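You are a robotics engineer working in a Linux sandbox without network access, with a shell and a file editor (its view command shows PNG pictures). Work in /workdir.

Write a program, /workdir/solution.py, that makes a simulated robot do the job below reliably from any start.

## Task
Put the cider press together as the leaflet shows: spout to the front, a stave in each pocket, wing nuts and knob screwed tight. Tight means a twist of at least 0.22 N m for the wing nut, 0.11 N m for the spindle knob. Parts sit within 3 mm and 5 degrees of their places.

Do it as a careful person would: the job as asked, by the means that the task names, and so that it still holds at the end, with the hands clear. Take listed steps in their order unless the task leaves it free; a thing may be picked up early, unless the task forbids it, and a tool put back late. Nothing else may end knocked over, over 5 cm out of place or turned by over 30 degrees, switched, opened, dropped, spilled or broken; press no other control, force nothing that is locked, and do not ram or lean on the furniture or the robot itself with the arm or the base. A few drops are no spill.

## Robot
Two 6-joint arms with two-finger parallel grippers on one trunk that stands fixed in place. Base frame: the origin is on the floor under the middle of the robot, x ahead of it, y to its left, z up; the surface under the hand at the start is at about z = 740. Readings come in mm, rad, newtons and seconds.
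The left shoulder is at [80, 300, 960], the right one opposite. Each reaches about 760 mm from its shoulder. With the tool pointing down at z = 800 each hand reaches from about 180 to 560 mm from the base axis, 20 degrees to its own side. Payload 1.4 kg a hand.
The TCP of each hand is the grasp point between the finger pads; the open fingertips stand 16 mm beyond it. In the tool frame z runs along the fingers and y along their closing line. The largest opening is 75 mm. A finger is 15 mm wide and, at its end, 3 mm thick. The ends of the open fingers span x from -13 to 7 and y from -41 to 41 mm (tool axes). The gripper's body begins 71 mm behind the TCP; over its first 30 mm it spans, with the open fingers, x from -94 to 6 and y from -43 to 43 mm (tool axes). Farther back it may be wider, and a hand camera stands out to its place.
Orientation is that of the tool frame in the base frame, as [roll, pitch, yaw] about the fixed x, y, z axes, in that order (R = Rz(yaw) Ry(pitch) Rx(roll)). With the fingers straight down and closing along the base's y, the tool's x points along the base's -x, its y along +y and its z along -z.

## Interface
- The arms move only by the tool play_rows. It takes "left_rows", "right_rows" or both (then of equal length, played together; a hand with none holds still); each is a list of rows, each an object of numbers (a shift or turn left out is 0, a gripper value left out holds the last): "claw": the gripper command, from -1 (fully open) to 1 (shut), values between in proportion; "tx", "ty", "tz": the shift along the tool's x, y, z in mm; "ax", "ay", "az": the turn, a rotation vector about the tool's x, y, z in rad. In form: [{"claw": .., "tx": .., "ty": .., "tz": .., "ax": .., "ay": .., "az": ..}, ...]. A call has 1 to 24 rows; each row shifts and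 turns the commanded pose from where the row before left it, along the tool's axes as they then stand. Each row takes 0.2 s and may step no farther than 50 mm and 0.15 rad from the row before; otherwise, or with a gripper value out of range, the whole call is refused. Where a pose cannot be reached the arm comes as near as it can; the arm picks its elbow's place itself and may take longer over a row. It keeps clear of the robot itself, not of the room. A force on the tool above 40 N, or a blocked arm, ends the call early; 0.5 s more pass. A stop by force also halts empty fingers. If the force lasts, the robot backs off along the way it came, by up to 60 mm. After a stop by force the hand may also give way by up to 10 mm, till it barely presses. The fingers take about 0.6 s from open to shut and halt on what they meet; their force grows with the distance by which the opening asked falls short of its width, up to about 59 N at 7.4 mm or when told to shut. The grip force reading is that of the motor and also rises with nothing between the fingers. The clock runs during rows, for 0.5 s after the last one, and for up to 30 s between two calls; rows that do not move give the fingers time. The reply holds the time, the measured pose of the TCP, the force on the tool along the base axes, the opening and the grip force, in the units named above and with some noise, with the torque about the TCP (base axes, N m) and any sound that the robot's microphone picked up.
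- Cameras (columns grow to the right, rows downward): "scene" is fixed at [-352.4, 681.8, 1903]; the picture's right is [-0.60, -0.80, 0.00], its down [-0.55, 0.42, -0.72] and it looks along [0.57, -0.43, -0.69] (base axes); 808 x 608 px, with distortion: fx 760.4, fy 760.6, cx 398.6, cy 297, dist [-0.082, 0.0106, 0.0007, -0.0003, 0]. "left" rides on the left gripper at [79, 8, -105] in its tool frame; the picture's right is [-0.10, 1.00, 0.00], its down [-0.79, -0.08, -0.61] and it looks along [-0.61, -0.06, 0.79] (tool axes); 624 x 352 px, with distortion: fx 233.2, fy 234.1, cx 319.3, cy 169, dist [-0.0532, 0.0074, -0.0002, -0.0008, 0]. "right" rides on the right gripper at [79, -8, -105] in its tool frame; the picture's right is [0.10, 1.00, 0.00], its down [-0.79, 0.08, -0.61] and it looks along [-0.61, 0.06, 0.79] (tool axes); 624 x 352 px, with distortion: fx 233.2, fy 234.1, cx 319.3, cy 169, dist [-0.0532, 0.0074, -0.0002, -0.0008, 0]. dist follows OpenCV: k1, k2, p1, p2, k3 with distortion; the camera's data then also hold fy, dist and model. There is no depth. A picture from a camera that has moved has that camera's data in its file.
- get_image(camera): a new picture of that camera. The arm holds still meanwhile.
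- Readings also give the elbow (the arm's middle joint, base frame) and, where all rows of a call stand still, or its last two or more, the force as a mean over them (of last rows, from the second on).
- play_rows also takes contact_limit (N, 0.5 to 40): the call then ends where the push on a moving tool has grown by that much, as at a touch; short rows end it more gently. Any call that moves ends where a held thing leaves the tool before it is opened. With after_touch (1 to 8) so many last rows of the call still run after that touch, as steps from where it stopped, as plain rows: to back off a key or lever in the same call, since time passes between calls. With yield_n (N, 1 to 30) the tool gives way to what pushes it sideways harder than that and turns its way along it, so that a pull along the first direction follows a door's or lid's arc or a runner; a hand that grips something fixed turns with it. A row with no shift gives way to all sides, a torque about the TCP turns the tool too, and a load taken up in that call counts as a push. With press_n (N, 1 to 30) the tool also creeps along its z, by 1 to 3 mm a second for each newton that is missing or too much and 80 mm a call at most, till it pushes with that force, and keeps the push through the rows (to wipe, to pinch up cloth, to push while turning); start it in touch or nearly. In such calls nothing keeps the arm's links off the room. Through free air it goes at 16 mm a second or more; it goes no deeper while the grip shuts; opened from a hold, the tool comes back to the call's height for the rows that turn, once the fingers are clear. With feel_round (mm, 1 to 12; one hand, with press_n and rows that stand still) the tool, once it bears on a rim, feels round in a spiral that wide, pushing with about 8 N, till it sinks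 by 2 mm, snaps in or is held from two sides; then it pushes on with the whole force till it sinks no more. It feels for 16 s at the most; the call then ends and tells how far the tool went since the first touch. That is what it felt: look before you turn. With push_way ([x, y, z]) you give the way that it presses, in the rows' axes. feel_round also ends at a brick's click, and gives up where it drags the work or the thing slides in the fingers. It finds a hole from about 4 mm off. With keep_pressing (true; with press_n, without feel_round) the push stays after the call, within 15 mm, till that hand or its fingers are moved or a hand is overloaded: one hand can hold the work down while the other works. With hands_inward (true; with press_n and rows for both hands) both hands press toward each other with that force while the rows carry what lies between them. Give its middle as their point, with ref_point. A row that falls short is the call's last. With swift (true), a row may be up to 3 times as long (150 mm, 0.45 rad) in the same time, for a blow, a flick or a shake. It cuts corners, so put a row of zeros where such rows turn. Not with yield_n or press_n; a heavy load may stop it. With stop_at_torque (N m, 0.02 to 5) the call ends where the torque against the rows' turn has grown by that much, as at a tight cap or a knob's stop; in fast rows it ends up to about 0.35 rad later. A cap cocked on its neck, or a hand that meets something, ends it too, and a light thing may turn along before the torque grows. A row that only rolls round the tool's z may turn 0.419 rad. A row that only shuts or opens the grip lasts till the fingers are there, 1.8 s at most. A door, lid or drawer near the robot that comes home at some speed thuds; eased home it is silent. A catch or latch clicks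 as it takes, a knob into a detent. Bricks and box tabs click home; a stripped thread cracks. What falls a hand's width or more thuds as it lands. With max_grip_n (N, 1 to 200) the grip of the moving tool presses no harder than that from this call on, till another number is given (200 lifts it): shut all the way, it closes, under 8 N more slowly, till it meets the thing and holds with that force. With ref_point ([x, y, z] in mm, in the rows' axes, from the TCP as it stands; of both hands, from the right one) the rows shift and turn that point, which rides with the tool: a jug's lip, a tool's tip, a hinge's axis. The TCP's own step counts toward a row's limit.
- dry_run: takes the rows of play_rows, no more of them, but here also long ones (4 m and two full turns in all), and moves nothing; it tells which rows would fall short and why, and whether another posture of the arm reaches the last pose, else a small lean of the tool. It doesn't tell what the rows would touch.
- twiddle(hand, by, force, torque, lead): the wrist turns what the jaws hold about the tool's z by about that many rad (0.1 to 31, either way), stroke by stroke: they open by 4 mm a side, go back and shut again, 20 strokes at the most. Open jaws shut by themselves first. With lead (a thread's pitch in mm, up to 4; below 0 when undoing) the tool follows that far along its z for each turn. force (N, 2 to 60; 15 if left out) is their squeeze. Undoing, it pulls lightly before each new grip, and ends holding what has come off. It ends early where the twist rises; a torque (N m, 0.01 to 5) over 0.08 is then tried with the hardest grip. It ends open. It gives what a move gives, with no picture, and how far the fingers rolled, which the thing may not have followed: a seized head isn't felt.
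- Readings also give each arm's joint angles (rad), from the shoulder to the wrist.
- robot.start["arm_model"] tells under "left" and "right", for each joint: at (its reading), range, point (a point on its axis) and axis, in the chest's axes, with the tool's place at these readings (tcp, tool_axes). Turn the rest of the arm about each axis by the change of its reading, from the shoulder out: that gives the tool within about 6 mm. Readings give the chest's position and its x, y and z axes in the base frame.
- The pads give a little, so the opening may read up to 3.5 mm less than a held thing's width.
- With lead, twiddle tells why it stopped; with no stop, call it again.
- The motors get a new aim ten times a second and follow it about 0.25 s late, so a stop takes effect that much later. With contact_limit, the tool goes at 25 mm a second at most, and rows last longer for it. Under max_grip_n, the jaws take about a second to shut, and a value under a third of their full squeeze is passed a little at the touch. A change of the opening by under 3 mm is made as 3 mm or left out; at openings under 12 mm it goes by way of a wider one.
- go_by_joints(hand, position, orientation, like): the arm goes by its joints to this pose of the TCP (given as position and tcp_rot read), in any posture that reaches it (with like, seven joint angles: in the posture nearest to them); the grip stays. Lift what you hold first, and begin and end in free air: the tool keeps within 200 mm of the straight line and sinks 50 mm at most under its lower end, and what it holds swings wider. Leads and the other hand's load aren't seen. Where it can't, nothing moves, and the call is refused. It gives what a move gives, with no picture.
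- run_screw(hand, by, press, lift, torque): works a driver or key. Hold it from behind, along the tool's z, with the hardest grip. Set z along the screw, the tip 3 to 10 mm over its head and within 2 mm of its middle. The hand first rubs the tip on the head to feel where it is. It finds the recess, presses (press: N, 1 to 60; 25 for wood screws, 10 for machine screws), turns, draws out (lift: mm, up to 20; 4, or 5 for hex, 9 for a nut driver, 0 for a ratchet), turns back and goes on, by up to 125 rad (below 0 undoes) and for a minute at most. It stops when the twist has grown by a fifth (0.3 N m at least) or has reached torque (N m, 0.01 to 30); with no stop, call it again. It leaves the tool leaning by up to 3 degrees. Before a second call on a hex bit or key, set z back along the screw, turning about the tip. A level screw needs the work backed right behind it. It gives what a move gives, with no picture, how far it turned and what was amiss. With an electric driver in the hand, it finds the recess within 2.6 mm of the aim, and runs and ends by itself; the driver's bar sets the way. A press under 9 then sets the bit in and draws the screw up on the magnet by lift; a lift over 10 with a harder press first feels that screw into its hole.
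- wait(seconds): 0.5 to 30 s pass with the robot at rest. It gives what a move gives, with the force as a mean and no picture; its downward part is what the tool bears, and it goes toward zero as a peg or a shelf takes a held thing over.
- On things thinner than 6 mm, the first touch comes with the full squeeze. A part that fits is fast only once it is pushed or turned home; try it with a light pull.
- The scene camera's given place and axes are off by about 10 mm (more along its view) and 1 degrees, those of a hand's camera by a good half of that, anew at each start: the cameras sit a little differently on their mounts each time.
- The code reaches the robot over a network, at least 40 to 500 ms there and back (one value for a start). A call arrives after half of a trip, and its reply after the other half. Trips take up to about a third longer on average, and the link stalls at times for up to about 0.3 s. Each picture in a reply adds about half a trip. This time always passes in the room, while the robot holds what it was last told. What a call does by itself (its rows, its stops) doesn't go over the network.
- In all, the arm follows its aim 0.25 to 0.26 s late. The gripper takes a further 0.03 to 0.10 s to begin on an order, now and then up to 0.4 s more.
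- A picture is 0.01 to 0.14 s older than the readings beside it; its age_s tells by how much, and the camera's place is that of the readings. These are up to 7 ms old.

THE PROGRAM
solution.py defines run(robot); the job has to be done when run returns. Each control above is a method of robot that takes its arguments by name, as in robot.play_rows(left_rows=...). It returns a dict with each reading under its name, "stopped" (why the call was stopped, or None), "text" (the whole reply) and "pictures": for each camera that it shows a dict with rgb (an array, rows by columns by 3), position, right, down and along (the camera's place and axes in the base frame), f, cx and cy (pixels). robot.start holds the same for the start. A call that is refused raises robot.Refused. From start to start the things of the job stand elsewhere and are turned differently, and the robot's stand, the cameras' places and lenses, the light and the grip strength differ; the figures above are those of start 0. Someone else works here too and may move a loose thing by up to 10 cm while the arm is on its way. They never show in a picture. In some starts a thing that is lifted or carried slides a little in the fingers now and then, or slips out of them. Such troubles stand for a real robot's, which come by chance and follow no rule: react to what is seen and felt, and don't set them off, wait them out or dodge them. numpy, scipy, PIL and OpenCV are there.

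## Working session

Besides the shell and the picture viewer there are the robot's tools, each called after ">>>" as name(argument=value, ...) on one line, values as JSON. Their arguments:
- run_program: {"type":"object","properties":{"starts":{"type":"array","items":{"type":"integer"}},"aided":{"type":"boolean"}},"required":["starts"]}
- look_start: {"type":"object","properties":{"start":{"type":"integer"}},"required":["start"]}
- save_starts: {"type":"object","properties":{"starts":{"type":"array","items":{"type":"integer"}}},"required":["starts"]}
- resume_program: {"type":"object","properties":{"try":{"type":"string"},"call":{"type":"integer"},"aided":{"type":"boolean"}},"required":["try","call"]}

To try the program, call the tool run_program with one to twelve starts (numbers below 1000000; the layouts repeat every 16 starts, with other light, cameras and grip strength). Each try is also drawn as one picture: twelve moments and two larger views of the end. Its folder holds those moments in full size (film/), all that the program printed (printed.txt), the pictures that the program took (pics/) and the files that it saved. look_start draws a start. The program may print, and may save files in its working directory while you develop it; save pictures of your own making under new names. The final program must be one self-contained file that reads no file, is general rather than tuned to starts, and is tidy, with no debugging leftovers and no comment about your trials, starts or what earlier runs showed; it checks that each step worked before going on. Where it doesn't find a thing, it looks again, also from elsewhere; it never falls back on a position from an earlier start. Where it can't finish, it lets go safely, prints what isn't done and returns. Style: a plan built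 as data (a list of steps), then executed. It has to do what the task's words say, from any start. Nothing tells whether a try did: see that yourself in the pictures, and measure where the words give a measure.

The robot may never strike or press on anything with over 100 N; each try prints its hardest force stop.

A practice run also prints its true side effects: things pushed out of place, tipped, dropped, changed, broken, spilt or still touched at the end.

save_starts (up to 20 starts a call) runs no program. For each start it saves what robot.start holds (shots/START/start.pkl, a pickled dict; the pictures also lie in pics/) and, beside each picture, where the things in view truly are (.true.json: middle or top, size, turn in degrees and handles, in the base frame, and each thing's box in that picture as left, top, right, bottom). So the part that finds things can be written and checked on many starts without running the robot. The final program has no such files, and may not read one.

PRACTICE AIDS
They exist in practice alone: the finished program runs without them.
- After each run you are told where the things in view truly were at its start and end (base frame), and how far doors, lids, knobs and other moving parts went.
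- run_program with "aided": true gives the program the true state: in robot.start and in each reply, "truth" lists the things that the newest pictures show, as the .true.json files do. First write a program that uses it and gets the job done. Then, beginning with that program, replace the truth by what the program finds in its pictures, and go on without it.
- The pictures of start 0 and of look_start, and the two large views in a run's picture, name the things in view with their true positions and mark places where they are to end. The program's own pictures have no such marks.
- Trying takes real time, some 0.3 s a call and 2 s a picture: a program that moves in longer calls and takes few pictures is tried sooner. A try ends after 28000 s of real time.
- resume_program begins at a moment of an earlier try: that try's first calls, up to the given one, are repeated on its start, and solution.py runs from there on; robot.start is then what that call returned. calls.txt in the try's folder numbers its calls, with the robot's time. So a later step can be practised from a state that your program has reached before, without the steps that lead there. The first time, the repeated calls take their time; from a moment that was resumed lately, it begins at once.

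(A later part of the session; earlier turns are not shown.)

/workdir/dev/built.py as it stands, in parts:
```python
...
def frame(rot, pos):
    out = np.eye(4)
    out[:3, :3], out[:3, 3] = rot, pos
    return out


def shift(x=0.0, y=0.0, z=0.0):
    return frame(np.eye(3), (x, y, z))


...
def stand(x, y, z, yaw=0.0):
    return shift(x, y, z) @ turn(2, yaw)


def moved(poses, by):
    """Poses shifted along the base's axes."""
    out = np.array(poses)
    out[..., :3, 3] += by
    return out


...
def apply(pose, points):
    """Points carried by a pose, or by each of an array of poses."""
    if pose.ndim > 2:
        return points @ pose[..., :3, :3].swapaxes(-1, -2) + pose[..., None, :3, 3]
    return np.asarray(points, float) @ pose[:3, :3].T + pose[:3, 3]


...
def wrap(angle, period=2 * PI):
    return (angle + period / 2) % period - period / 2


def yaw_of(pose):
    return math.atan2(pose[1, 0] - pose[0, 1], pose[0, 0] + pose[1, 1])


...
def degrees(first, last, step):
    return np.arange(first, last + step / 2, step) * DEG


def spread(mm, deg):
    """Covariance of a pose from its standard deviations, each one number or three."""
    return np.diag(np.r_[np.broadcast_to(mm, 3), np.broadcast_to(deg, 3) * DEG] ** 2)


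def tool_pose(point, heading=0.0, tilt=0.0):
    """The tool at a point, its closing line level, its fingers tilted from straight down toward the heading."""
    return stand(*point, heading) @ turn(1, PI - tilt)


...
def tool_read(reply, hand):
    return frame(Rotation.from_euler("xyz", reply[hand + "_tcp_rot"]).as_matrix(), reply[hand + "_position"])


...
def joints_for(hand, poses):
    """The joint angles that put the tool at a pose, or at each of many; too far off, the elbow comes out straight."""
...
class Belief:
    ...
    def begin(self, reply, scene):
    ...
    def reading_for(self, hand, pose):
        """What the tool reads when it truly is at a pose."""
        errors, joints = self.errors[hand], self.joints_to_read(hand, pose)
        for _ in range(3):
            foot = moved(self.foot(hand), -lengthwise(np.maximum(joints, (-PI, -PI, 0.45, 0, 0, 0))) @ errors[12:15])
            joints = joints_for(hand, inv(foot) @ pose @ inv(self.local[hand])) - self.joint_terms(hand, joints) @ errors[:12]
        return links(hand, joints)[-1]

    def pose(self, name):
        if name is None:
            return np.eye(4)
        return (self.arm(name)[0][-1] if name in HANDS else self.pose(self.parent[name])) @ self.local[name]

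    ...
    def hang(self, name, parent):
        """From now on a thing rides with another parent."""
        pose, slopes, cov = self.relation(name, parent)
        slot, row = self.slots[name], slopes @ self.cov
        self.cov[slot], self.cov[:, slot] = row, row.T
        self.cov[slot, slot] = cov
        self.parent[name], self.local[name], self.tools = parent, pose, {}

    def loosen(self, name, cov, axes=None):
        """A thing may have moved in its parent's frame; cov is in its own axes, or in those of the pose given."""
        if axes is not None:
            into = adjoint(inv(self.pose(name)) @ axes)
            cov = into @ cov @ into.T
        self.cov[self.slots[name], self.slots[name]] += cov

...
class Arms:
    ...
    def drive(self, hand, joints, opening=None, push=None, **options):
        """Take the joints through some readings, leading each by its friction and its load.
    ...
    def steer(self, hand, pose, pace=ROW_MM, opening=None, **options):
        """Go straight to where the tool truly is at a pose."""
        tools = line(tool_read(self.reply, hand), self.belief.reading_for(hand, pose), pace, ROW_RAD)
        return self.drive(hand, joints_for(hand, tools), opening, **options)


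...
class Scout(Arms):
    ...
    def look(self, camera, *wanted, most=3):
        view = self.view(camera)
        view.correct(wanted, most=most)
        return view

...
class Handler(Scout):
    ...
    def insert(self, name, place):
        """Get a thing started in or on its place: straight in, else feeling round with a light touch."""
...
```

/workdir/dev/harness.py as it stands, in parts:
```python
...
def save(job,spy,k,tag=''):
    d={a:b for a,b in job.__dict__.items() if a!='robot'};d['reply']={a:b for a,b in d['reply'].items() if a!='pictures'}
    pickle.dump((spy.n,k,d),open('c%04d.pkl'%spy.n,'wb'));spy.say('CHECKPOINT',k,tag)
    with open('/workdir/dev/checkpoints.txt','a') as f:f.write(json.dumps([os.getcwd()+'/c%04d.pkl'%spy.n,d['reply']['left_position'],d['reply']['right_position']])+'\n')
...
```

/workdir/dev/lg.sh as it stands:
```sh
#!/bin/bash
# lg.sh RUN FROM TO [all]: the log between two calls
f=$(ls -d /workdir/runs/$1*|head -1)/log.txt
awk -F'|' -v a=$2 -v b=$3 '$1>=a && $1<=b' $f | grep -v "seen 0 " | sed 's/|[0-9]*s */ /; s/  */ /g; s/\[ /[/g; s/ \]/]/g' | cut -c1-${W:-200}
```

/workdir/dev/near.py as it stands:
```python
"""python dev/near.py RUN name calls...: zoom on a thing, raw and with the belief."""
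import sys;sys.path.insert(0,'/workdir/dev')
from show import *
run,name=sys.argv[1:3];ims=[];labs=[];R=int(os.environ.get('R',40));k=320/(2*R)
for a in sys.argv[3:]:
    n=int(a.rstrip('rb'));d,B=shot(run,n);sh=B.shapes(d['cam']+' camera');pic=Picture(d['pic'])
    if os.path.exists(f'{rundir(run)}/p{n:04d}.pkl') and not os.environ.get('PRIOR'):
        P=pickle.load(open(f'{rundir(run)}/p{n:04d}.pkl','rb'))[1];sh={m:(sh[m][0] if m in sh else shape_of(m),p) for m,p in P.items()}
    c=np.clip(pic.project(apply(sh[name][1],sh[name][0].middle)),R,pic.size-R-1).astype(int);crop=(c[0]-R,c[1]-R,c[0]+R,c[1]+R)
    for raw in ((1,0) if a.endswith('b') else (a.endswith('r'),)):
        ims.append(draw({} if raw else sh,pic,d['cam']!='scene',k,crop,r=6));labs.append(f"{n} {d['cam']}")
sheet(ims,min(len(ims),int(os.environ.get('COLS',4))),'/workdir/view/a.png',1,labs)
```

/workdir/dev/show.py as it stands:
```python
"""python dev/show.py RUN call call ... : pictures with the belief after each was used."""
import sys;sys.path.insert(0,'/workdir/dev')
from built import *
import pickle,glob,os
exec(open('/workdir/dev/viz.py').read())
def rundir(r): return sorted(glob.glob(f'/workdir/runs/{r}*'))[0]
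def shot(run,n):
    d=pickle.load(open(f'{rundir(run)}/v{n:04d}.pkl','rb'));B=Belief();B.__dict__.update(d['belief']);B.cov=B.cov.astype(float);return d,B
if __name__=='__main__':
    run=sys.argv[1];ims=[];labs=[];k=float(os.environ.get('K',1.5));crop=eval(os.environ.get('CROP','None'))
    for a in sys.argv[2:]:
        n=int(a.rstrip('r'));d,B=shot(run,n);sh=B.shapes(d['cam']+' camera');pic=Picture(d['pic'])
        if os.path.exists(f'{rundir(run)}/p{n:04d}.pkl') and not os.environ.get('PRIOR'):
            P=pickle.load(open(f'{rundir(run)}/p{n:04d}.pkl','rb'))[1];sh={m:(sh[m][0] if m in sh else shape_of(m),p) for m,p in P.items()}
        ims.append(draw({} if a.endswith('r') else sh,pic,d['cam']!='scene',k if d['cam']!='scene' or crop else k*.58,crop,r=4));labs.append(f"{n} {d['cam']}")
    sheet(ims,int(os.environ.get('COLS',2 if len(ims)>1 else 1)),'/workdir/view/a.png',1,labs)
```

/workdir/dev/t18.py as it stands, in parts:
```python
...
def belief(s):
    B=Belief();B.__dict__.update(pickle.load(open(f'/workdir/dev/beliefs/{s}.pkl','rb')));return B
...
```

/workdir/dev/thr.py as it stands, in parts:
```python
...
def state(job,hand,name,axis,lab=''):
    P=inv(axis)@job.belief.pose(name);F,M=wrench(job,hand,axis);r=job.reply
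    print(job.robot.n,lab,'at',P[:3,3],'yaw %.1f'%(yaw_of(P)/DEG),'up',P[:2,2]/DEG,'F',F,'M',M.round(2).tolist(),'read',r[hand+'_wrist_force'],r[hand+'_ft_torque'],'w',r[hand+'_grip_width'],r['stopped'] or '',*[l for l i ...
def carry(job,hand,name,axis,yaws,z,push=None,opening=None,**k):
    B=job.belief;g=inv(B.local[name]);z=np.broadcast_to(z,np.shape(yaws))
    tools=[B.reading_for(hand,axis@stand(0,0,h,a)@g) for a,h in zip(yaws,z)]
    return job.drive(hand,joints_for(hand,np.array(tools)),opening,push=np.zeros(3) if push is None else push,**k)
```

>>> resume_program(try="022_start0", call=108)

```text
start 0: the program ran to its end; ended at 221 s after 9 calls; force stops 0; side effects: press nut1 is still touched; picture: runs/023_start0/film.png
truly, at the start (base frame, mm): juice pan middle [364.0, -302.0, 752.0], turned 85.0 degrees; oak stave middle [307.0, 337.0, 796.0], turned -96.0 degrees; oak stave middle [303.0, 303.0, 796.0], turned -96.0 degrees; oak stave middle [300.0, 269.0, 796.0], turned -96.0 degrees; oak stave middle [296.0, 235.0, 796.0], turned -96.0 degrees; oak stave middle [293.0, 201.0, 796.0], turned -96.0 degrees; oak stave middle [371.0, 313.0, 796.0], turned -96.0 degrees; oak stave middle [367.0, 279.0, 796.0], turned -96.0 degrees; oak stave middle [364.0, 245.0, 796.0], turned -96.0 degrees; oak stave middle [360.0, 211.0, 796.0], turned -96.0 degrees; basket hoop middle [613.0, 237.0, 750.0], turned 102.0 degrees; pressing plate middle [519.0, 449.0, 790.0], turned 140.0 degrees; press yoke middle [679.0, 59.0, 792.0], turned -178.0 degrees; post washer middle [309.0, 16.0, 755.0], turned -79.0 degrees; post washer middle [319.0, -35.0, 755.0], turned -79.0 degrees; hand wheel middle [545.0, -217.0, 746.0], turned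 -88.0 degrees
truly, at the end (base frame, mm): juice pan middle [364.0, -302.0, 752.0], turned 85.0 degrees; oak stave middle [307.0, 337.0, 796.0], turned -96.0 degrees; oak stave middle [303.0, 303.0, 796.0], turned -96.0 degrees; oak stave middle [300.0, 269.0, 796.0], turned -96.0 degrees; oak stave middle [296.0, 235.0, 796.0], turned -96.0 degrees; oak stave middle [293.0, 201.0, 796.0], turned -96.0 degrees; oak stave middle [371.0, 313.0, 796.0], turned -96.0 degrees; oak stave middle [367.0, 279.0, 796.0], turned -96.0 degrees; oak stave middle [364.0, 245.0, 796.0], turned -96.0 degrees; oak stave middle [360.0, 211.0, 796.0], turned -96.0 degrees; basket hoop middle [613.0, 237.0, 750.0], turned 102.0 degrees; pressing plate middle [519.0, 449.0, 790.0], turned 140.0 degrees; press yoke middle [445.0, 0.0, 949.0], turned 90.0 degrees; post washer middle [444.0, -102.0, 943.0], turned -98.0 degrees; post washer middle [445.0, 103.0, 943.0], turned -143.0 degrees; hand wheel middle [545.0, -217.0, 746.0], turned -88.0 degrees
resumed /workdir/runs/022_start0/c0108.pkl step 15 off 0.2
[-110.   55.]
108  at [0.  0.5 1.8] yaw -179.9 up [0. 0.] F [ 0.2 -0.1  0.5] M [0.04, 0.03, 0.0] read [-0.9, 1.2, -0.6] [0.02, 0.0, 0.02] w 17.6 
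109 down at [ 0.6  0.2 -1.7] yaw -179.9 up [-0.  0.] F [-3.5  1.9 -2.4] M [-0.5, -1.1, -0.07] read [0.9, -0.2, 1.1] [0.0, 0.04, 0.01] w 17.6 
110 press at [ 0.3  0.3 -2.7] yaw 180.0 up [-0.   0.1] F [ 1.7 -2.  -1.3] M [0.55, 0.55, 0.15] read [-5.7, 2.1, -0.2] [0.02, -0.11, 0.06] w 17.6 
112 turn at [ 0.2  0.3 -2.4] yaw 160.2 up [-0.3 -0.1] F [ 1.5 -0.5 -1.5] M [0.21, 0.47, -0.01] read [1.7, -1.2, 4.1] [0.04, 0.03, 0.1] w 17.6 
113 turn at [ 0.3  0.4 -2.9] yaw 140.4 up [ 0.  -0.1] F [ 2.  -0.8 -1.8] M [0.28, 0.56, -0.07] read [-6.3, 1.1, 0.9] [0.12, -0.15, 0.12] w 17.6 
114 turn at [-0.4 -1.1 -3.2] yaw 120.1 up [-0.1 -0.3] F [ 3.1  0.  -1.3] M [0.15, 0.84, -0.16] read [-6.6, 1.4, -0.7] [-0.04, -0.1, 0.11] w 17.6 
116 pull at [ 0.5 -0.3 -1.3] yaw 120.1 up [ 0.1 -0.2] F [ 7.5 -3.   7.3] M [1.13, 2.28, -0.27] read [-2.1, 1.4, -4.6] [-0.01, -0.08, 0.01] w 17.6
```

```bash
cd /workdir; cat > solution.py <<'E'
import sys;sys.path.insert(0,'/workdir/dev')
from thr import *
def run(robot):
    job,spy,k=begin(robot);B=job.belief;name='nut 1';h='left'
    axis=B.pose('base')@shift(0,POST_Y,POST_TOP)
    y0=yaw_of(inv(axis)@B.pose(name))
    carry(job,h,name,axis,[y0]*4,[0,-1,-2,-3],-2*UP);state(job,h,name,axis,'down')
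    carry(job,h,name,axis,y0-degrees(6,60,6),-3,-3*UP);state(job,h,name,axis,'turn')
    job.look('right',name)
    g=job.grips.pop(h);B.hang(name,'base');job.steer(h,B.pose(h),opening=g.opening+4,push=np.zeros(3));B.loosen(name,spread(1,3))
    T=B.pose(h);job.steer(h,moved(T,35*UP),12);job.look(h,name);job.look('right',name);state(job,h,name,axis,'free')
    job.robot.wait(seconds=.5);save(job,spy,15)
E
```

```text
(no output)
```

>>> resume_program(try="022_start0", call=108)

```text
start 0: the program ran to its end; ended at 220 s after 8 calls; force stops 0; side effects: none; picture: runs/024_start0/film.png
truly, at the start (base frame, mm): juice pan middle [364.0, -302.0, 752.0], turned 85.0 degrees; oak stave middle [307.0, 337.0, 796.0], turned -96.0 degrees; oak stave middle [303.0, 303.0, 796.0], turned -96.0 degrees; oak stave middle [300.0, 269.0, 796.0], turned -96.0 degrees; oak stave middle [296.0, 235.0, 796.0], turned -96.0 degrees; oak stave middle [293.0, 201.0, 796.0], turned -96.0 degrees; oak stave middle [371.0, 313.0, 796.0], turned -96.0 degrees; oak stave middle [367.0, 279.0, 796.0], turned -96.0 degrees; oak stave middle [364.0, 245.0, 796.0], turned -96.0 degrees; oak stave middle [360.0, 211.0, 796.0], turned -96.0 degrees; basket hoop middle [613.0, 237.0, 750.0], turned 102.0 degrees; pressing plate middle [519.0, 449.0, 790.0], turned 140.0 degrees; press yoke middle [679.0, 59.0, 792.0], turned -178.0 degrees; post washer middle [309.0, 16.0, 755.0], turned -79.0 degrees; post washer middle [319.0, -35.0, 755.0], turned -79.0 degrees; hand wheel middle [545.0, -217.0, 746.0], turned -88.0 degrees
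truly, at the end (base frame, mm): juice pan middle [364.0, -302.0, 752.0], turned 85.0 degrees; oak stave middle [307.0, 337.0, 796.0], turned -96.0 degrees; oak stave middle [303.0, 303.0, 796.0], turned -96.0 degrees; oak stave middle [300.0, 269.0, 796.0], turned -96.0 degrees; oak stave middle [296.0, 235.0, 796.0], turned -96.0 degrees; oak stave middle [293.0, 201.0, 796.0], turned -96.0 degrees; oak stave middle [371.0, 313.0, 796.0], turned -96.0 degrees; oak stave middle [367.0, 279.0, 796.0], turned -96.0 degrees; oak stave middle [364.0, 245.0, 796.0], turned -96.0 degrees; oak stave middle [360.0, 211.0, 796.0], turned -96.0 degrees; basket hoop middle [613.0, 237.0, 750.0], turned 102.0 degrees; pressing plate middle [519.0, 449.0, 790.0], turned 140.0 degrees; press yoke middle [445.0, 0.0, 949.0], turned 90.0 degrees; post washer middle [444.0, -102.0, 943.0], turned -98.0 degrees; post washer middle [445.0, 103.0, 943.0], turned -143.0 degrees; hand wheel middle [545.0, -217.0, 746.0], turned -88.0 degrees
resumed /workdir/runs/022_start0/c0108.pkl step 15 off 0.2
109 down at [ 0.1  0.5 -2.2] yaw -179.8 up [0. 0.] F [-1.8  1.3 -3.3] M [-0.3, -0.6, -0.05] read [-0.5, -0.8, 1.3] [0.02, 0.0, 0.0] w 17.6 
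110 turn at [-0.1 -0.1 -3. ] yaw 120.5 up [-0.  -0.4] F [ 1.2 -0.1 -2.3] M [0.1, 0.31, -0.12] read [-3.5, 1.5, 1.9] [-0.13, 0.1, 0.07] w 17.6 
115 free at [ 0.3 -0.2 -2.3] yaw 118.3 up [-0.4 -0.4] F [ 7.2 -3.2  5.3] M [1.2, 2.32, -0.21] read [-4.9, 1.8, -2.3] [-0.01, -0.04, -0.03] w 32.6
```

```bash
cd /workdir; python dev/near.py 024 "nut 1" 111r 114b 115r
```

```text
(no output)
```

View /workdir/view/a.png

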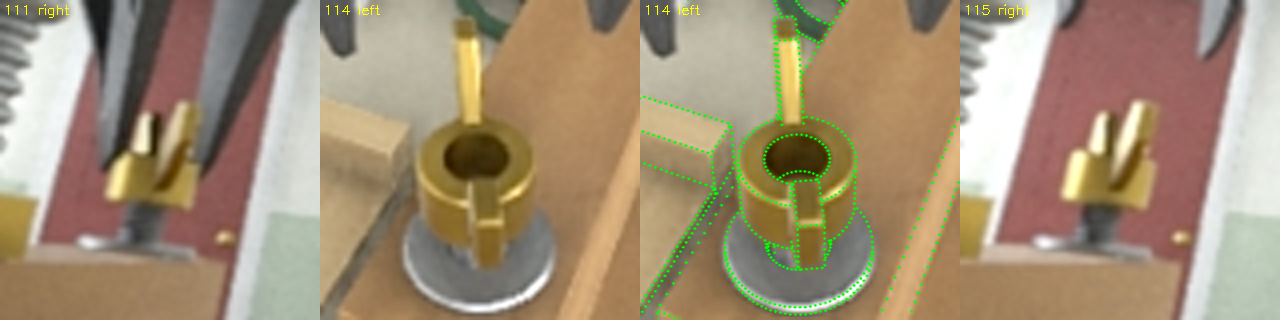

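```bash
cd /workdir; cat >> dev/thr.py <<'E'
TIP=np.array([0,0,14.])
def peg(axis,ang,z,rot,r=17.):
    p=apply(axis,(r*math.cos(ang),r*math.sin(ang),z));return frame(rot,p-rot@TIP)
def tip(job,h,axis):
    p=apply(inv(axis)@job.belief.pose(h),TIP);return math.atan2(p[1],p[0]),math.hypot(p[0],p[1]),p[2]
def go(job,h,tools,push=None,**k):
    return job.drive(h,joints_for(h,np.array([job.belief.reading_for(h,t) for t in tools])),push=np.zeros(3) if push is None else push,**k)
E
cat > solution.py <<'E'
import sys;sys.path.insert(0,'/workdir/dev')
from thr import *
def run(robot):
    job,spy,k=begin(robot);B=job.belief;name='nut 1';h='left'
    axis=B.pose('base')@shift(0,POST_Y,POST_TOP)
    P=inv(axis)@B.pose(name);a=yaw_of(P)+PI/2;z=P[2,3]+13.5
    rot=tool_pose((0,0,0),-27*DEG,22*DEG)[:3,:3]
    job.steer(h,peg(axis,a,z+25,rot),opening=0);job.look(h,name);job.steer(h,peg(axis,a,z,rot),8)
    for k in range(40):
        go(job,h,[peg(axis,a-b,z,rot) for b in degrees(15,90,15)]);a-=PI/2
        t=tip(job,h,axis);lag=wrap(t[0]-a)/DEG
        print(spy.n,k,'lag %.0f r %.1f z %.1f'%(lag,t[1],t[2]),job.reply[h+'_wrist_force'],*[l for l in job.reply['text'].split('\n') if not l.startswith(('time_s','left','right','chest'))])
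        if lag>35:break
        if k%4==3:
            P=inv(axis)@B.pose(name);B.local[name]=shift(0,POST_Y,POST_TOP)@stand(0,0,P[2,3]-1.5,a-12*DEG);B.loosen(name,spread((.1,.1,1.5),(.1,.1,15)));job.look('right',name)
            P=inv(axis)@B.pose(name);z=P[2,3]+13.5;print('   nut',P[:3,3],wrap(yaw_of(P)-a,PI)/DEG)
    job.look('right',name);job.look(h,name)
    job.robot.wait(seconds=.5);job.a=a;job.rot=rot;job.z=z;save(job,spy,15)
E
```

```text
(no output)
```

>>> resume_program(try="024_start0", call=116)

```text
start 0: the program ran to its end; ended at 231 s after 8 calls; force stops 0; side effects: press nut1 is still touched; picture: runs/025_start0/film.png
truly, at the start (base frame, mm): juice pan middle [364.0, -302.0, 752.0], turned 85.0 degrees; oak stave middle [307.0, 337.0, 796.0], turned -96.0 degrees; oak stave middle [303.0, 303.0, 796.0], turned -96.0 degrees; oak stave middle [300.0, 269.0, 796.0], turned -96.0 degrees; oak stave middle [296.0, 235.0, 796.0], turned -96.0 degrees; oak stave middle [293.0, 201.0, 796.0], turned -96.0 degrees; oak stave middle [371.0, 313.0, 796.0], turned -96.0 degrees; oak stave middle [367.0, 279.0, 796.0], turned -96.0 degrees; oak stave middle [364.0, 245.0, 796.0], turned -96.0 degrees; oak stave middle [360.0, 211.0, 796.0], turned -96.0 degrees; basket hoop middle [613.0, 237.0, 750.0], turned 102.0 degrees; pressing plate middle [519.0, 449.0, 790.0], turned 140.0 degrees; press yoke middle [679.0, 59.0, 792.0], turned -178.0 degrees; post washer middle [309.0, 16.0, 755.0], turned -79.0 degrees; post washer middle [319.0, -35.0, 755.0], turned -79.0 degrees; hand wheel middle [545.0, -217.0, 746.0], turned -88.0 degrees
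truly, at the end (base frame, mm): juice pan middle [364.0, -302.0, 752.0], turned 85.0 degrees; oak stave middle [307.0, 337.0, 796.0], turned -96.0 degrees; oak stave middle [303.0, 303.0, 796.0], turned -96.0 degrees; oak stave middle [300.0, 269.0, 796.0], turned -96.0 degrees; oak stave middle [296.0, 235.0, 796.0], turned -96.0 degrees; oak stave middle [293.0, 201.0, 796.0], turned -96.0 degrees; oak stave middle [371.0, 313.0, 796.0], turned -96.0 degrees; oak stave middle [367.0, 279.0, 796.0], turned -96.0 degrees; oak stave middle [364.0, 245.0, 796.0], turned -96.0 degrees; oak stave middle [360.0, 211.0, 796.0], turned -96.0 degrees; basket hoop middle [613.0, 237.0, 750.0], turned 102.0 degrees; pressing plate middle [519.0, 449.0, 790.0], turned 140.0 degrees; press yoke middle [445.0, 0.0, 949.0], turned 90.0 degrees; post washer middle [444.0, -102.0, 943.0], turned -98.0 degrees; post washer middle [445.0, 103.0, 943.0], turned -143.0 degrees; hand wheel middle [545.0, -217.0, 746.0], turned -88.0 degrees
resumed /workdir/runs/024_start0/c0116.pkl step 15 off 0.3
120 0 lag 22 r 17.5 z 10.3 [-2.3, 0.7, -1.0]
121 1 lag 92 r 5.0 z 10.5 [-4.2, 0.6, -0.1]
```

```bash
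cd /workdir; python dev/near.py 025 "nut 1" 118b 122r 123r; dev/lg.sh 025 116 124
```

```text
117 play 6 l [424.8 92.9 1009.9] F[1.2 0.4 0.1] T[-0.03, 0.03, -0.05] w0.0
118 L base ok sup 0.77 seen 231 sur 3 [0.1 -0. 0.8] [-0. -0.1 0.]
118 L yoke ok sup 0.79 seen 390 sur 1 [-0.2 -0. 0.2] [0.1 0.1 -0.]
118 L pan ok sup 0.70 seen 721 sur 0 [0. 0.2 0.2] [0. 0. 0.]
118 L nut 1 ok sup 0.83 seen 93 sur 0 [-0. -0.1 0.1] [0.1 0. -0.1]
119 play 4 l [422.4 92.2 984.3] F[6.3 -2.7 2.2] T[0.04, 0.09, -0.08] w0.0
120 play 6 l [426.1 113.1 983.5] F[-2.3 0.7 -1.] T[-0.04, 0.0, 0.0] w0.0
121 play 6 l [437.8 106.5 983.9] F[-4.2 0.6 -0.1] T[-0.05, 0.14, -0.03] w0.0
122 R yoke ok sup 0.67 seen 465 sur 2 [0.3 -0.5 0.] [-0. 0.1 0.1]
122 R base ok sup 0.67 seen 37 sur 0 [0.1 -0. -0.] [-0. -0. -0.]
122 R stave 5 NO sup 0.00 seen 4 sur -1
122 R stave 4 NO sup 0.00 seen 2 sur -1
122 R nut 1 ok sup 0.81 seen 55 sur 4 [-0. 0.3 -0.1] [-0.3 0.2 -0.3]
123 L base ok sup 0.83 seen 281 sur 11 [1.1 2.6 -1.] [0.3 -0. 0.1]
123 L yoke ok sup 0.77 seen 401 sur 3 [0.2 -0.2 -0.6] [0. 0.1 0.1]
123 L pan ok sup 0.70 seen 688 sur 1 [-0.3 0.1 -0.] [-0. 0. 0.1]
123 L nut 1 ok sup 0.79 seen 47 sur 5 [0.4 -0.3 0.1] [0.5 -0.1 -0.3]
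124 wait 0 {'seconds': 0.5} l [438.7 106.3 984.2] F[-4.7 1.3 0.] T[0.01, 0.09, -0.01] w0.0 r [539. -23.4 991.1] F[-1.1 0.2 0.2] T[0.03, 0.02, 0.02] w75.0
124 CHECKPOINT 15 
```

View /workdir/view/a.png

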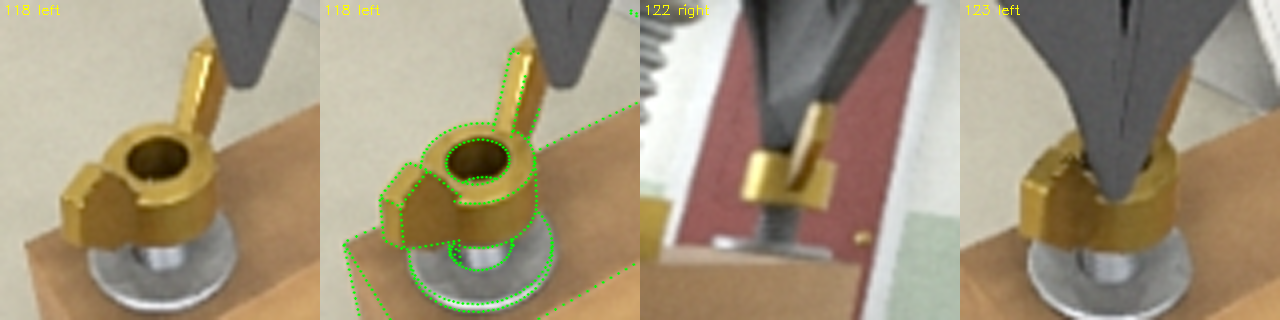

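```bash
cd /workdir; cat > solution.py <<'E'
import sys;sys.path.insert(0,'/workdir/dev')
from thr import *
def run(robot):
    job,spy,k=begin(robot);B=job.belief;name='nut 1';h='left'
    axis=B.pose('base')@shift(0,POST_Y,POST_TOP)
    P=inv(axis)@B.pose(name);a=yaw_of(P)+PI/2;z=P[2,3]+13.5
    rot=tool_pose((0,0,0),-27*DEG,22*DEG)[:3,:3]
    job.steer(h,peg(axis,a,z+25,rot),opening=0);job.steer(h,peg(axis,a,z,rot),8)
    a-=60*DEG;go(job,h,[peg(axis,a+b,z,rot) for b in degrees(45,0,-15)])
    for F in (1,2,3,4,5,6,8,10):
        t=tip(job,h,axis);a=t[0];way=axis[:3,:3]@(math.sin(a),-math.cos(a),0)
        go(job,h,[peg(axis,a,z,rot,18)]*2,F*way)
        t=tip(job,h,axis)
        print(spy.n,F,'ang %.0f r %.1f z %.1f'%(t[0]/DEG,t[1],t[2]),job.reply[h+'_wrist_force'],'aim off',job.aim[h][:3,3]-tool_read(job.reply,h)[:3,3])
        if abs(wrap(t[0]-a))>.7:break
    job.look('right',name);job.look(h,name)
E
```

```text
(no output)
```

>>> resume_program(try="024_start0", call=116)

```text
start 0: the program ran to its end; ended at 233 s after 10 calls; force stops 0; side effects: none; picture: runs/026_start0/film.png
truly, at the start (base frame, mm): juice pan middle [364.0, -302.0, 752.0], turned 85.0 degrees; oak stave middle [307.0, 337.0, 796.0], turned -96.0 degrees; oak stave middle [303.0, 303.0, 796.0], turned -96.0 degrees; oak stave middle [300.0, 269.0, 796.0], turned -96.0 degrees; oak stave middle [296.0, 235.0, 796.0], turned -96.0 degrees; oak stave middle [293.0, 201.0, 796.0], turned -96.0 degrees; oak stave middle [371.0, 313.0, 796.0], turned -96.0 degrees; oak stave middle [367.0, 279.0, 796.0], turned -96.0 degrees; oak stave middle [364.0, 245.0, 796.0], turned -96.0 degrees; oak stave middle [360.0, 211.0, 796.0], turned -96.0 degrees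; basket hoop middle [613.0, 237.0, 750.0], turned 102.0 degrees; pressing plate middle [519.0, 449.0, 790.0], turned 140.0 degrees; press yoke middle [679.0, 59.0, 792.0], turned -178.0 degrees; post washer middle [309.0, 16.0, 755.0], turned -79.0 degrees; post washer middle [319.0, -35.0, 755.0], turned -79.0 degrees; hand wheel middle [545.0, -217.0, 746.0], turned -88.0 degrees
truly, at the end (base frame, mm): juice pan middle [364.0, -302.0, 752.0], turned 85.0 degrees; oak stave middle [307.0, 337.0, 796.0], turned -96.0 degrees; oak stave middle [303.0, 303.0, 796.0], turned -96.0 degrees; oak stave middle [300.0, 269.0, 796.0], turned -96.0 degrees; oak stave middle [296.0, 235.0, 796.0], turned -96.0 degrees; oak stave middle [293.0, 201.0, 796.0], turned -96.0 degrees; oak stave middle [371.0, 313.0, 796.0], turned -96.0 degrees; oak stave middle [367.0, 279.0, 796.0], turned -96.0 degrees; oak stave middle [364.0, 245.0, 796.0], turned -96.0 degrees; oak stave middle [360.0, 211.0, 796.0], turned -96.0 degrees; basket hoop middle [613.0, 237.0, 750.0], turned 102.0 degrees; pressing plate middle [519.0, 449.0, 790.0], turned 140.0 degrees; press yoke middle [445.0, 0.0, 949.0], turned 90.0 degrees; post washer middle [444.0, -102.0, 943.0], turned -98.0 degrees; post washer middle [445.0, 103.0, 943.0], turned -143.0 degrees; hand wheel middle [545.0, -217.0, 746.0], turned -88.0 degrees
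resumed /workdir/runs/024_start0/c0116.pkl step 15 off 0.3
120 1 ang 147 r 18.7 z 10.7 [0.7, -1.7, 0.1] aim off [1.4 1.5 2. ]
121 2 ang 139 r 18.8 z 10.7 [-0.5, -1.4, -0.1] aim off [5.3 6.  2.6]
122 3 ang 133 r 18.9 z 10.9 [-2.6, -3.0, -1.5] aim off [11.   9.8  3.6]
123 4 ang 117 r 18.6 z 11.9 [-1.4, -2.3, -0.5] aim off [13.  10.2  4.1]
124 5 ang 58 r 28.1 z 17.8 [3.0, -1.3, 0.9] aim off [4.  2.7 2.2]
```

```bash
cd /workdir; cat > solution.py <<'E'
import sys;sys.path.insert(0,'/workdir/dev')
from thr import *
def run(robot):
    job,spy,k=begin(robot);B=job.belief;name='nut 1';h='left'
    axis=B.pose('base')@shift(0,POST_Y,POST_TOP)
    P=inv(axis)@B.pose(name);a=yaw_of(P)+PI/2;z=P[2,3]+13.5
    rot=tool_pose((0,0,0),-27*DEG,22*DEG)[:3,:3]
    job.steer(h,peg(axis,a,z+25,rot),opening=0);job.steer(h,peg(axis,a,z,rot),8)
    a-=70*DEG;go(job,h,[peg(axis,a+b,z,rot) for b in degrees(55,0,-11)])
    F=3.;total=0;way=lambda a:np.c_[np.sin(a),-np.cos(a),0*a]@axis[:3,:3].T
    for k in range(50):
        a=tip(job,h,axis)[0];angs=a-degrees(0,60,10)
        go(job,h,[peg(axis,b,z,rot,17) for b in angs],F*way(angs))
        t=tip(job,h,axis);went=wrap(a-t[0]);total+=went
        print(spy.n,'F %.1f ang %.0f went %.0f total %.0f r %.1f z %.1f'%(F,t[0]/DEG,went/DEG,total/DEG,t[1],t[2]),*[l for l in job.reply['text'].split('\n') if not l.startswith(('time_s','left','right','chest'))])
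        if went<15*DEG and k>2 or t[1]<9 or t[1]>25:break
        F+=np.clip((60*DEG-went)*1.5,-1,1)
        if k%6==5:
            P=inv(axis)@B.pose(name);B.local[name]=shift(0,POST_Y,POST_TOP)@stand(0,0,P[2,3]-1.5,t[0]-20*DEG);B.loosen(name,spread((.1,.1,1.5),(.1,.1,15)));job.look('right',name)
            P=inv(axis)@B.pose(name);z=P[2,3]+13.5;print('   nut',P[:3,3],wrap(yaw_of(P)-t[0],PI)/DEG)
    job.look('right',name);job.look(h,name)
    job.robot.wait(seconds=.5);job.rot=rot;job.z=z;save(job,spy,15)
E
```

```text
(no output)
```

>>> resume_program(try="024_start0", call=116)

```text
start 0: the program ran to its end; ended at 242 s after 12 calls; force stops 0; side effects: press nut1 is still touched; picture: runs/027_start0/film.png
truly, at the start (base frame, mm): juice pan middle [364.0, -302.0, 752.0], turned 85.0 degrees; oak stave middle [307.0, 337.0, 796.0], turned -96.0 degrees; oak stave middle [303.0, 303.0, 796.0], turned -96.0 degrees; oak stave middle [300.0, 269.0, 796.0], turned -96.0 degrees; oak stave middle [296.0, 235.0, 796.0], turned -96.0 degrees; oak stave middle [293.0, 201.0, 796.0], turned -96.0 degrees; oak stave middle [371.0, 313.0, 796.0], turned -96.0 degrees; oak stave middle [367.0, 279.0, 796.0], turned -96.0 degrees; oak stave middle [364.0, 245.0, 796.0], turned -96.0 degrees; oak stave middle [360.0, 211.0, 796.0], turned -96.0 degrees; basket hoop middle [613.0, 237.0, 750.0], turned 102.0 degrees; pressing plate middle [519.0, 449.0, 790.0], turned 140.0 degrees; press yoke middle [679.0, 59.0, 792.0], turned -178.0 degrees; post washer middle [309.0, 16.0, 755.0], turned -79.0 degrees; post washer middle [319.0, -35.0, 755.0], turned -79.0 degrees; hand wheel middle [545.0, -217.0, 746.0], turned -88.0 degrees
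truly, at the end (base frame, mm): juice pan middle [364.0, -302.0, 752.0], turned 85.0 degrees; oak stave middle [307.0, 337.0, 796.0], turned -96.0 degrees; oak stave middle [303.0, 303.0, 796.0], turned -96.0 degrees; oak stave middle [300.0, 269.0, 796.0], turned -96.0 degrees; oak stave middle [296.0, 235.0, 796.0], turned -96.0 degrees; oak stave middle [293.0, 201.0, 796.0], turned -96.0 degrees; oak stave middle [371.0, 313.0, 796.0], turned -96.0 degrees; oak stave middle [367.0, 279.0, 796.0], turned -96.0 degrees; oak stave middle [364.0, 245.0, 796.0], turned -96.0 degrees; oak stave middle [360.0, 211.0, 796.0], turned -96.0 degrees; basket hoop middle [613.0, 237.0, 750.0], turned 102.0 degrees; pressing plate middle [519.0, 449.0, 790.0], turned 140.0 degrees; press yoke middle [445.0, 0.0, 949.0], turned 90.0 degrees; post washer middle [444.0, -102.0, 943.0], turned -98.0 degrees; post washer middle [445.0, 103.0, 943.0], turned -143.0 degrees; hand wheel middle [545.0, -217.0, 746.0], turned -88.0 degrees
resumed /workdir/runs/024_start0/c0116.pkl step 15 off 0.3
120 F 3.0 ang 35 went 109 total 109 r 19.4 z 17.3
121 F 2.0 ang -46 went 81 total 190 r 20.5 z 13.5
122 F 1.5 ang -66 went 19 total 210 r 16.3 z 14.6
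123 F 2.5 ang -164 went 99 total 308 r 15.0 z 9.8
124 F 1.5 ang 111 went 85 total 394 r 17.0 z 12.7
125 F 0.8 ang 97 went 13 total 407 r 14.1 z 10.3
```

```bash
cd /workdir; python dev/near.py 027 "nut 1" 126r 127r; cp view/a.png view/b.png; python dev/near.py 026 "nut 1" 125r 126r; python -c "
from PIL import Image
a=Image.open('/workdir/view/a.png');b=Image.open('/workdir/view/b.png');c=Image.new('RGB',(a.width+b.width,a.height));c.paste(a,(0,0));c.paste(b,(a.width,0));c.save('/workdir/view/a.png')"
```

```text
(no output)
```

View /workdir/view/a.png

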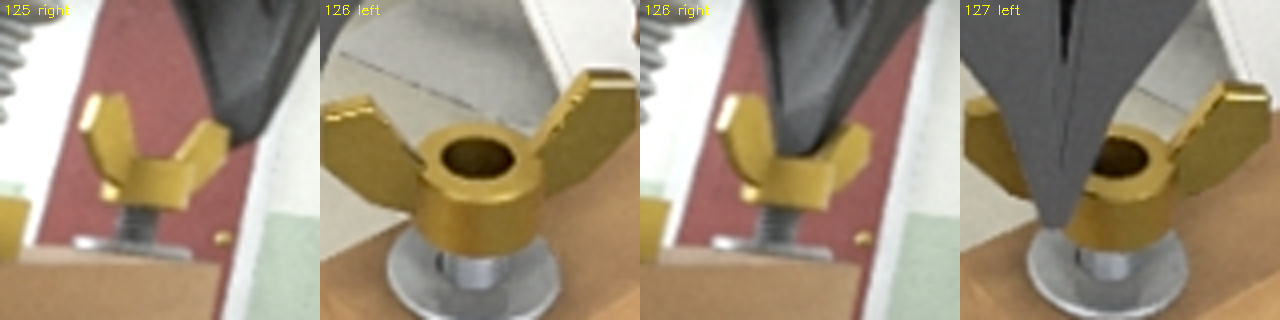

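```bash
cd /workdir; cat > solution.py <<'E'
import sys;sys.path.insert(0,'/workdir/dev')
from thr import *
def run(robot):
    job,spy,k=begin(robot);B=job.belief;name='nut 1';h='left'
    axis=B.pose('base')@shift(0,POST_Y,POST_TOP)
    P=inv(axis)@B.pose(name);a=yaw_of(P)+PI/2;z=P[2,3]+7
    rot=tool_pose((0,0,0),-27*DEG,22*DEG)[:3,:3]
    job.steer(h,peg(axis,a,z+30,rot,19),opening=0);job.steer(h,peg(axis,a,z,rot,19),8)
    a-=55*DEG;go(job,h,[peg(axis,a+b,z,rot,19) for b in degrees(44,0,-11)])
    F=2.5;total=0;way=lambda a:np.c_[np.sin(a),-np.cos(a),0*a]@axis[:3,:3].T;slow=0
    for k in range(70):
        a=tip(job,h,axis)[0];angs=a-degrees(0,60,10)
        go(job,h,[peg(axis,b,z,rot,18) for b in angs],F*way(angs))
        t=tip(job,h,axis);went=wrap(a-t[0]);total+=went
        print(spy.n,'F %.1f ang %.0f went %.0f total %.0f r %.1f dz %.1f'%(F,t[0]/DEG,went/DEG,total/DEG,t[1],t[2]-z),*[l for l in job.reply['text'].split('\n') if not l.startswith(('time_s','left','right','chest'))])
        slow=slow+1 if went<15*DEG else 0
        if slow>1 or t[1]<9 or t[1]>27:break
        F=2.5+slow*2
        if k%6==5:
            P=inv(axis)@B.pose(name);B.local[name]=shift(0,POST_Y,POST_TOP)@stand(0,0,P[2,3]-1.5,t[0]-25*DEG);B.loosen(name,spread((.1,.1,1.5),(.1,.1,15)));job.look('right',name)
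            P=inv(axis)@B.pose(name);z=P[2,3]+7;print('   nut',P[:3,3],wrap(yaw_of(P)-t[0],PI)/DEG)
    job.look('right',name);job.look(h,name)
    job.robot.wait(seconds=.5);job.rot=rot;job.z=z;save(job,spy,15)
E
```

```text
(no output)
```

>>> resume_program(try="024_start0", call=116)

```text
start 0: the program ran to its end; ended at 235 s after 9 calls; force stops 0; side effects: press nut1 is still touched; picture: runs/028_start0/film.png
truly, at the start (base frame, mm): juice pan middle [364.0, -302.0, 752.0], turned 85.0 degrees; oak stave middle [307.0, 337.0, 796.0], turned -96.0 degrees; oak stave middle [303.0, 303.0, 796.0], turned -96.0 degrees; oak stave middle [300.0, 269.0, 796.0], turned -96.0 degrees; oak stave middle [296.0, 235.0, 796.0], turned -96.0 degrees; oak stave middle [293.0, 201.0, 796.0], turned -96.0 degrees; oak stave middle [371.0, 313.0, 796.0], turned -96.0 degrees; oak stave middle [367.0, 279.0, 796.0], turned -96.0 degrees; oak stave middle [364.0, 245.0, 796.0], turned -96.0 degrees; oak stave middle [360.0, 211.0, 796.0], turned -96.0 degrees; basket hoop middle [613.0, 237.0, 750.0], turned 102.0 degrees; pressing plate middle [519.0, 449.0, 790.0], turned 140.0 degrees; press yoke middle [679.0, 59.0, 792.0], turned -178.0 degrees; post washer middle [309.0, 16.0, 755.0], turned -79.0 degrees; post washer middle [319.0, -35.0, 755.0], turned -79.0 degrees; hand wheel middle [545.0, -217.0, 746.0], turned -88.0 degrees
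truly, at the end (base frame, mm): juice pan middle [364.0, -302.0, 752.0], turned 85.0 degrees; oak stave middle [307.0, 337.0, 796.0], turned -96.0 degrees; oak stave middle [303.0, 303.0, 796.0], turned -96.0 degrees; oak stave middle [300.0, 269.0, 796.0], turned -96.0 degrees; oak stave middle [296.0, 235.0, 796.0], turned -96.0 degrees; oak stave middle [293.0, 201.0, 796.0], turned -96.0 degrees; oak stave middle [371.0, 313.0, 796.0], turned -96.0 degrees; oak stave middle [367.0, 279.0, 796.0], turned -96.0 degrees; oak stave middle [364.0, 245.0, 796.0], turned -96.0 degrees; oak stave middle [360.0, 211.0, 796.0], turned -96.0 degrees; basket hoop middle [613.0, 237.0, 750.0], turned 102.0 degrees; pressing plate middle [519.0, 449.0, 790.0], turned 140.0 degrees; press yoke middle [445.0, 0.0, 949.0], turned 90.0 degrees; post washer middle [444.0, -102.0, 943.0], turned -98.0 degrees; post washer middle [445.0, 103.0, 943.0], turned -143.0 degrees; hand wheel middle [545.0, -217.0, 746.0], turned -88.0 degrees
resumed /workdir/runs/024_start0/c0116.pkl step 15 off 0.3
120 F 2.5 ang 120 went 40 total 40 r 16.2 dz -0.3
121 F 2.5 ang 113 went 7 total 47 r 14.7 dz -0.1
122 F 4.5 ang 100 went 13 total 60 r 12.2 dz 0.5
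```

```bash
cd /workdir; R=34 python dev/near.py 028 "nut 1" 123b 124b; dev/lg.sh 028 118 125
```

```text
118 play 4 l [421.4 91.2 977.3] F[4.8 -2.4 2.3] T[-0.02, 0.06, -0.03] w0.0
119 play 5 l [420.9 108.2 976.9] F[0.5 -0.8 0.5] T[0.03, 0.06, 0.0] w0.0
120 play 7 l [431.5 116.1 977.5] F[-5.1 -1.5 -0.8] T[-0.03, 0.02, -0.03] w0.0
121 play 7 l [434.4 115.6 977.7] F[-6.7 2.3 -0.1] T[0.03, -0.03, -0.06] w0.0
122 play 7 l [438. 114.1 978.3] F[-12.5 4.8 0.4] T[0.04, -0.05, -0.06] w0.0
123 R yoke ok sup 0.66 seen 465 sur 1 [0.2 -0.3 -0.1] [-0. 0. 0.]
123 R base ok sup 0.66 seen 37 sur 0 [0.3 0.1 -0.] [0. -0.1 0.]
123 R stave 5 NO sup 0.00 seen 4 sur -1
123 R stave 4 NO sup 0.00 seen 2 sur -1
123 R nut 1 ok sup 0.53 seen 57 sur 2 [-0.1 -0. -0.2] [0.3 -0.5 0.3]
124 L base ok sup 0.82 seen 308 sur 9 [2.3 -1.1 0.6] [-0.1 -0.3 0.1]
124 L yoke ok sup 0.77 seen 391 sur 4 [0.3 -0.5 -0.7] [0.1 0.1 -0.]
124 L pan ok sup 0.70 seen 688 sur 0 [-0.1 0.2 0.1] [0. 0. 0.]
124 L nut 1 ok sup 0.63 seen 33 sur 6 [0.5 -0.4 0.2] [0. 0.9 -0.3]
125 wait 0 {'seconds': 0.5} l [438.3 115.1 978.5] F[-7.1 3. 0.] T[0.1, -0.03, -0.03] w0.0 r [539. -23.4 991.2] F[-1.1 0.8 -0.4] T[-0.03, 0.01, -0.01] w75.0
125 CHECKPOINT 15 
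```

View /workdir/view/a.png

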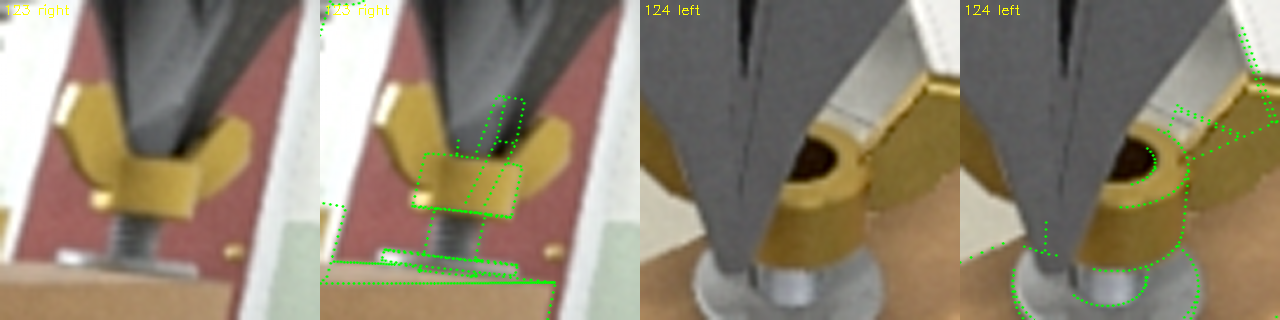

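```bash
cd /workdir; cat >> dev/thr.py <<'E'
def lagstate(job,h,name,axis,lab=''):
    B=job.belief;P=inv(axis)@B.pose(name);R=tool_read(job.reply,h);e=Rotation.from_matrix(job.aim[h][:3,:3]@R[:3,:3].T).as_rotvec()/DEG
    r=job.reply
    print(job.robot.n,lab,P[:3,3],'yaw %.1f'%(yaw_of(P)/DEG),'lag',e.round(2).tolist(),'Tz',r[h+'_ft_torque'][2],'w',r[h+'_grip_width'],r['stopped'] or '',*[l for l in r['text'].split('\n') if not l.startswith(('time_s','left','right','chest'))])
E
cat > solution.py <<'E'
import sys;sys.path.insert(0,'/workdir/dev')
from thr import *
def run(robot):
    job,spy,k=begin(robot);B=job.belief;name='nut 1';h='left'
    axis=B.pose('base')@shift(0,POST_Y,POST_TOP)
    y0=yaw_of(inv(axis)@B.pose(name))
    carry(job,h,name,axis,[y0]*4,[0,-1,-2,-3],-2*UP);lagstate(job,h,name,axis,'down')
    for a in degrees(10,110,10):
        carry(job,h,name,axis,[y0-a+5*DEG,y0-a],-3,-1*UP);lagstate(job,h,name,axis,'turn')
    job.look('right',name)
    for a in degrees(100,-50,-15):
        carry(job,h,name,axis,[y0-a+5*DEG,y0-a],-3,-1*UP);lagstate(job,h,name,axis,'back')
    job.look('right',name)
E
```

```text
(no output)
```

>>> resume_program(try="022_start0", call=108)

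```text
start 0: the program ran to its end; ended at 244 s after 25 calls; force stops 0; side effects: press nut1 is still touched; picture: runs/029_start0/film.png
truly, at the start (base frame, mm): juice pan middle [364.0, -302.0, 752.0], turned 85.0 degrees; oak stave middle [307.0, 337.0, 796.0], turned -96.0 degrees; oak stave middle [303.0, 303.0, 796.0], turned -96.0 degrees; oak stave middle [300.0, 269.0, 796.0], turned -96.0 degrees; oak stave middle [296.0, 235.0, 796.0], turned -96.0 degrees; oak stave middle [293.0, 201.0, 796.0], turned -96.0 degrees; oak stave middle [371.0, 313.0, 796.0], turned -96.0 degrees; oak stave middle [367.0, 279.0, 796.0], turned -96.0 degrees; oak stave middle [364.0, 245.0, 796.0], turned -96.0 degrees; oak stave middle [360.0, 211.0, 796.0], turned -96.0 degrees; basket hoop middle [613.0, 237.0, 750.0], turned 102.0 degrees; pressing plate middle [519.0, 449.0, 790.0], turned 140.0 degrees; press yoke middle [679.0, 59.0, 792.0], turned -178.0 degrees; post washer middle [309.0, 16.0, 755.0], turned -79.0 degrees; post washer middle [319.0, -35.0, 755.0], turned -79.0 degrees; hand wheel middle [545.0, -217.0, 746.0], turned -88.0 degrees
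truly, at the end (base frame, mm): juice pan middle [364.0, -302.0, 752.0], turned 85.0 degrees; oak stave middle [307.0, 337.0, 796.0], turned -96.0 degrees; oak stave middle [303.0, 303.0, 796.0], turned -96.0 degrees; oak stave middle [300.0, 269.0, 796.0], turned -96.0 degrees; oak stave middle [296.0, 235.0, 796.0], turned -96.0 degrees; oak stave middle [293.0, 201.0, 796.0], turned -96.0 degrees; oak stave middle [371.0, 313.0, 796.0], turned -96.0 degrees; oak stave middle [367.0, 279.0, 796.0], turned -96.0 degrees; oak stave middle [364.0, 245.0, 796.0], turned -96.0 degrees; oak stave middle [360.0, 211.0, 796.0], turned -96.0 degrees; basket hoop middle [613.0, 237.0, 750.0], turned 102.0 degrees; pressing plate middle [519.0, 449.0, 790.0], turned 140.0 degrees; press yoke middle [445.0, 0.0, 949.0], turned 90.0 degrees; post washer middle [444.0, -102.0, 943.0], turned -98.0 degrees; post washer middle [445.0, 103.0, 943.0], turned -143.0 degrees; hand wheel middle [545.0, -217.0, 746.0], turned -88.0 degrees
resumed /workdir/runs/022_start0/c0108.pkl step 15 off 0.2
109 down [ 0.1  0.5 -2.2] yaw -179.8 lag [0.8, 1.12, 0.09] Tz 0.0 w 17.6 
110 turn [-0.3 -0.6 -1.9] yaw 170.1 lag [0.17, 0.49, -0.12] Tz 0.08 w 17.6 
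111 turn [-0.2  0.2 -1.7] yaw 160.5 lag [0.19, 0.66, -0.41] Tz 0.08 w 17.6 
112 turn [-0.   0.4 -2.1] yaw 150.3 lag [0.23, 0.69, -0.14] Tz 0.06 w 17.6 
113 turn [ 0.1  0.3 -2.4] yaw 140.3 lag [0.18, 0.57, -0.19] Tz 0.09 w 17.6 
114 turn [ 0.2  0.3 -2.4] yaw 130.4 lag [0.36, 0.66, -0.23] Tz 0.05 w 17.6 
115 turn [-0.2 -0.8 -2.5] yaw 120.2 lag [0.25, 0.57, -0.06] Tz 0.1 w 17.6 
116 turn [-0.1 -0.3 -2.8] yaw 110.4 lag [0.3, 0.58, -0.23] Tz 0.08 w 17.6 
117 turn [ 0.5  0.3 -2.1] yaw 100.3 lag [0.37, 0.67, -0.2] Tz 0.1 w 17.6 
118 turn [ 0.6  0.1 -2.2] yaw 90.2 lag [0.33, 0.65, -0.12] Tz 0.06 w 17.6 
119 turn [ 0.4  0.4 -2.5] yaw 80.7 lag [0.41, 0.53, -0.56] Tz 0.03 w 17.6 
120 turn [ 0.6  0.4 -2.7] yaw 70.5 lag [0.21, 0.63, -0.41] Tz 0.03 w 17.6 
122 back [ 0.  -0.6 -2.8] yaw 80.4 lag [0.4, 0.22, -0.22] Tz 0.03 w 17.6 
123 back [ 0.3 -0.4 -3. ] yaw 95.6 lag [0.56, 0.18, -0.34] Tz 0.1 w 17.6 
124 back [ 0.1 -0.2 -2.6] yaw 110.8 lag [0.67, 0.43, -0.6] Tz 0.02 w 17.7 
125 back [ 0.6  1.1 -2.8] yaw 125.5 lag [0.49, 0.29, -0.37] Tz 0.11 w 17.7 
126 back [ 0.4  0.6 -2.5] yaw 140.6 lag [0.46, 0.71, -0.45] Tz 0.06 w 17.7 
127 back [ 0.7  1.1 -2. ] yaw 155.5 lag [0.36, 0.49, -0.33] Tz 0.1 w 17.7 
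128 back [-0.1 -0.9 -1.8] yaw 170.3 lag [0.58, 0.58, -0.2] Tz 0.12 w 17.6 
129 back [ 0.7 -0.  -2.2] yaw -174.9 lag [-0.01, 0.6, -0.05] Tz 0.1 w 17.6 
130 back [ 0.9  1.1 -1.7] yaw -159.9 lag [0.14, 0.56, -0.04] Tz 0.01 w 17.6 
131 back [ 0.3  0.4 -1.9] yaw -144.7 lag [0.26, 0.6, -0.23] Tz 0.01 w 17.6 
132 back [ 0.5  0.3 -2.1] yaw -129.9 lag [0.05, 0.44, -0.1] Tz 0.04 w 17.6
```

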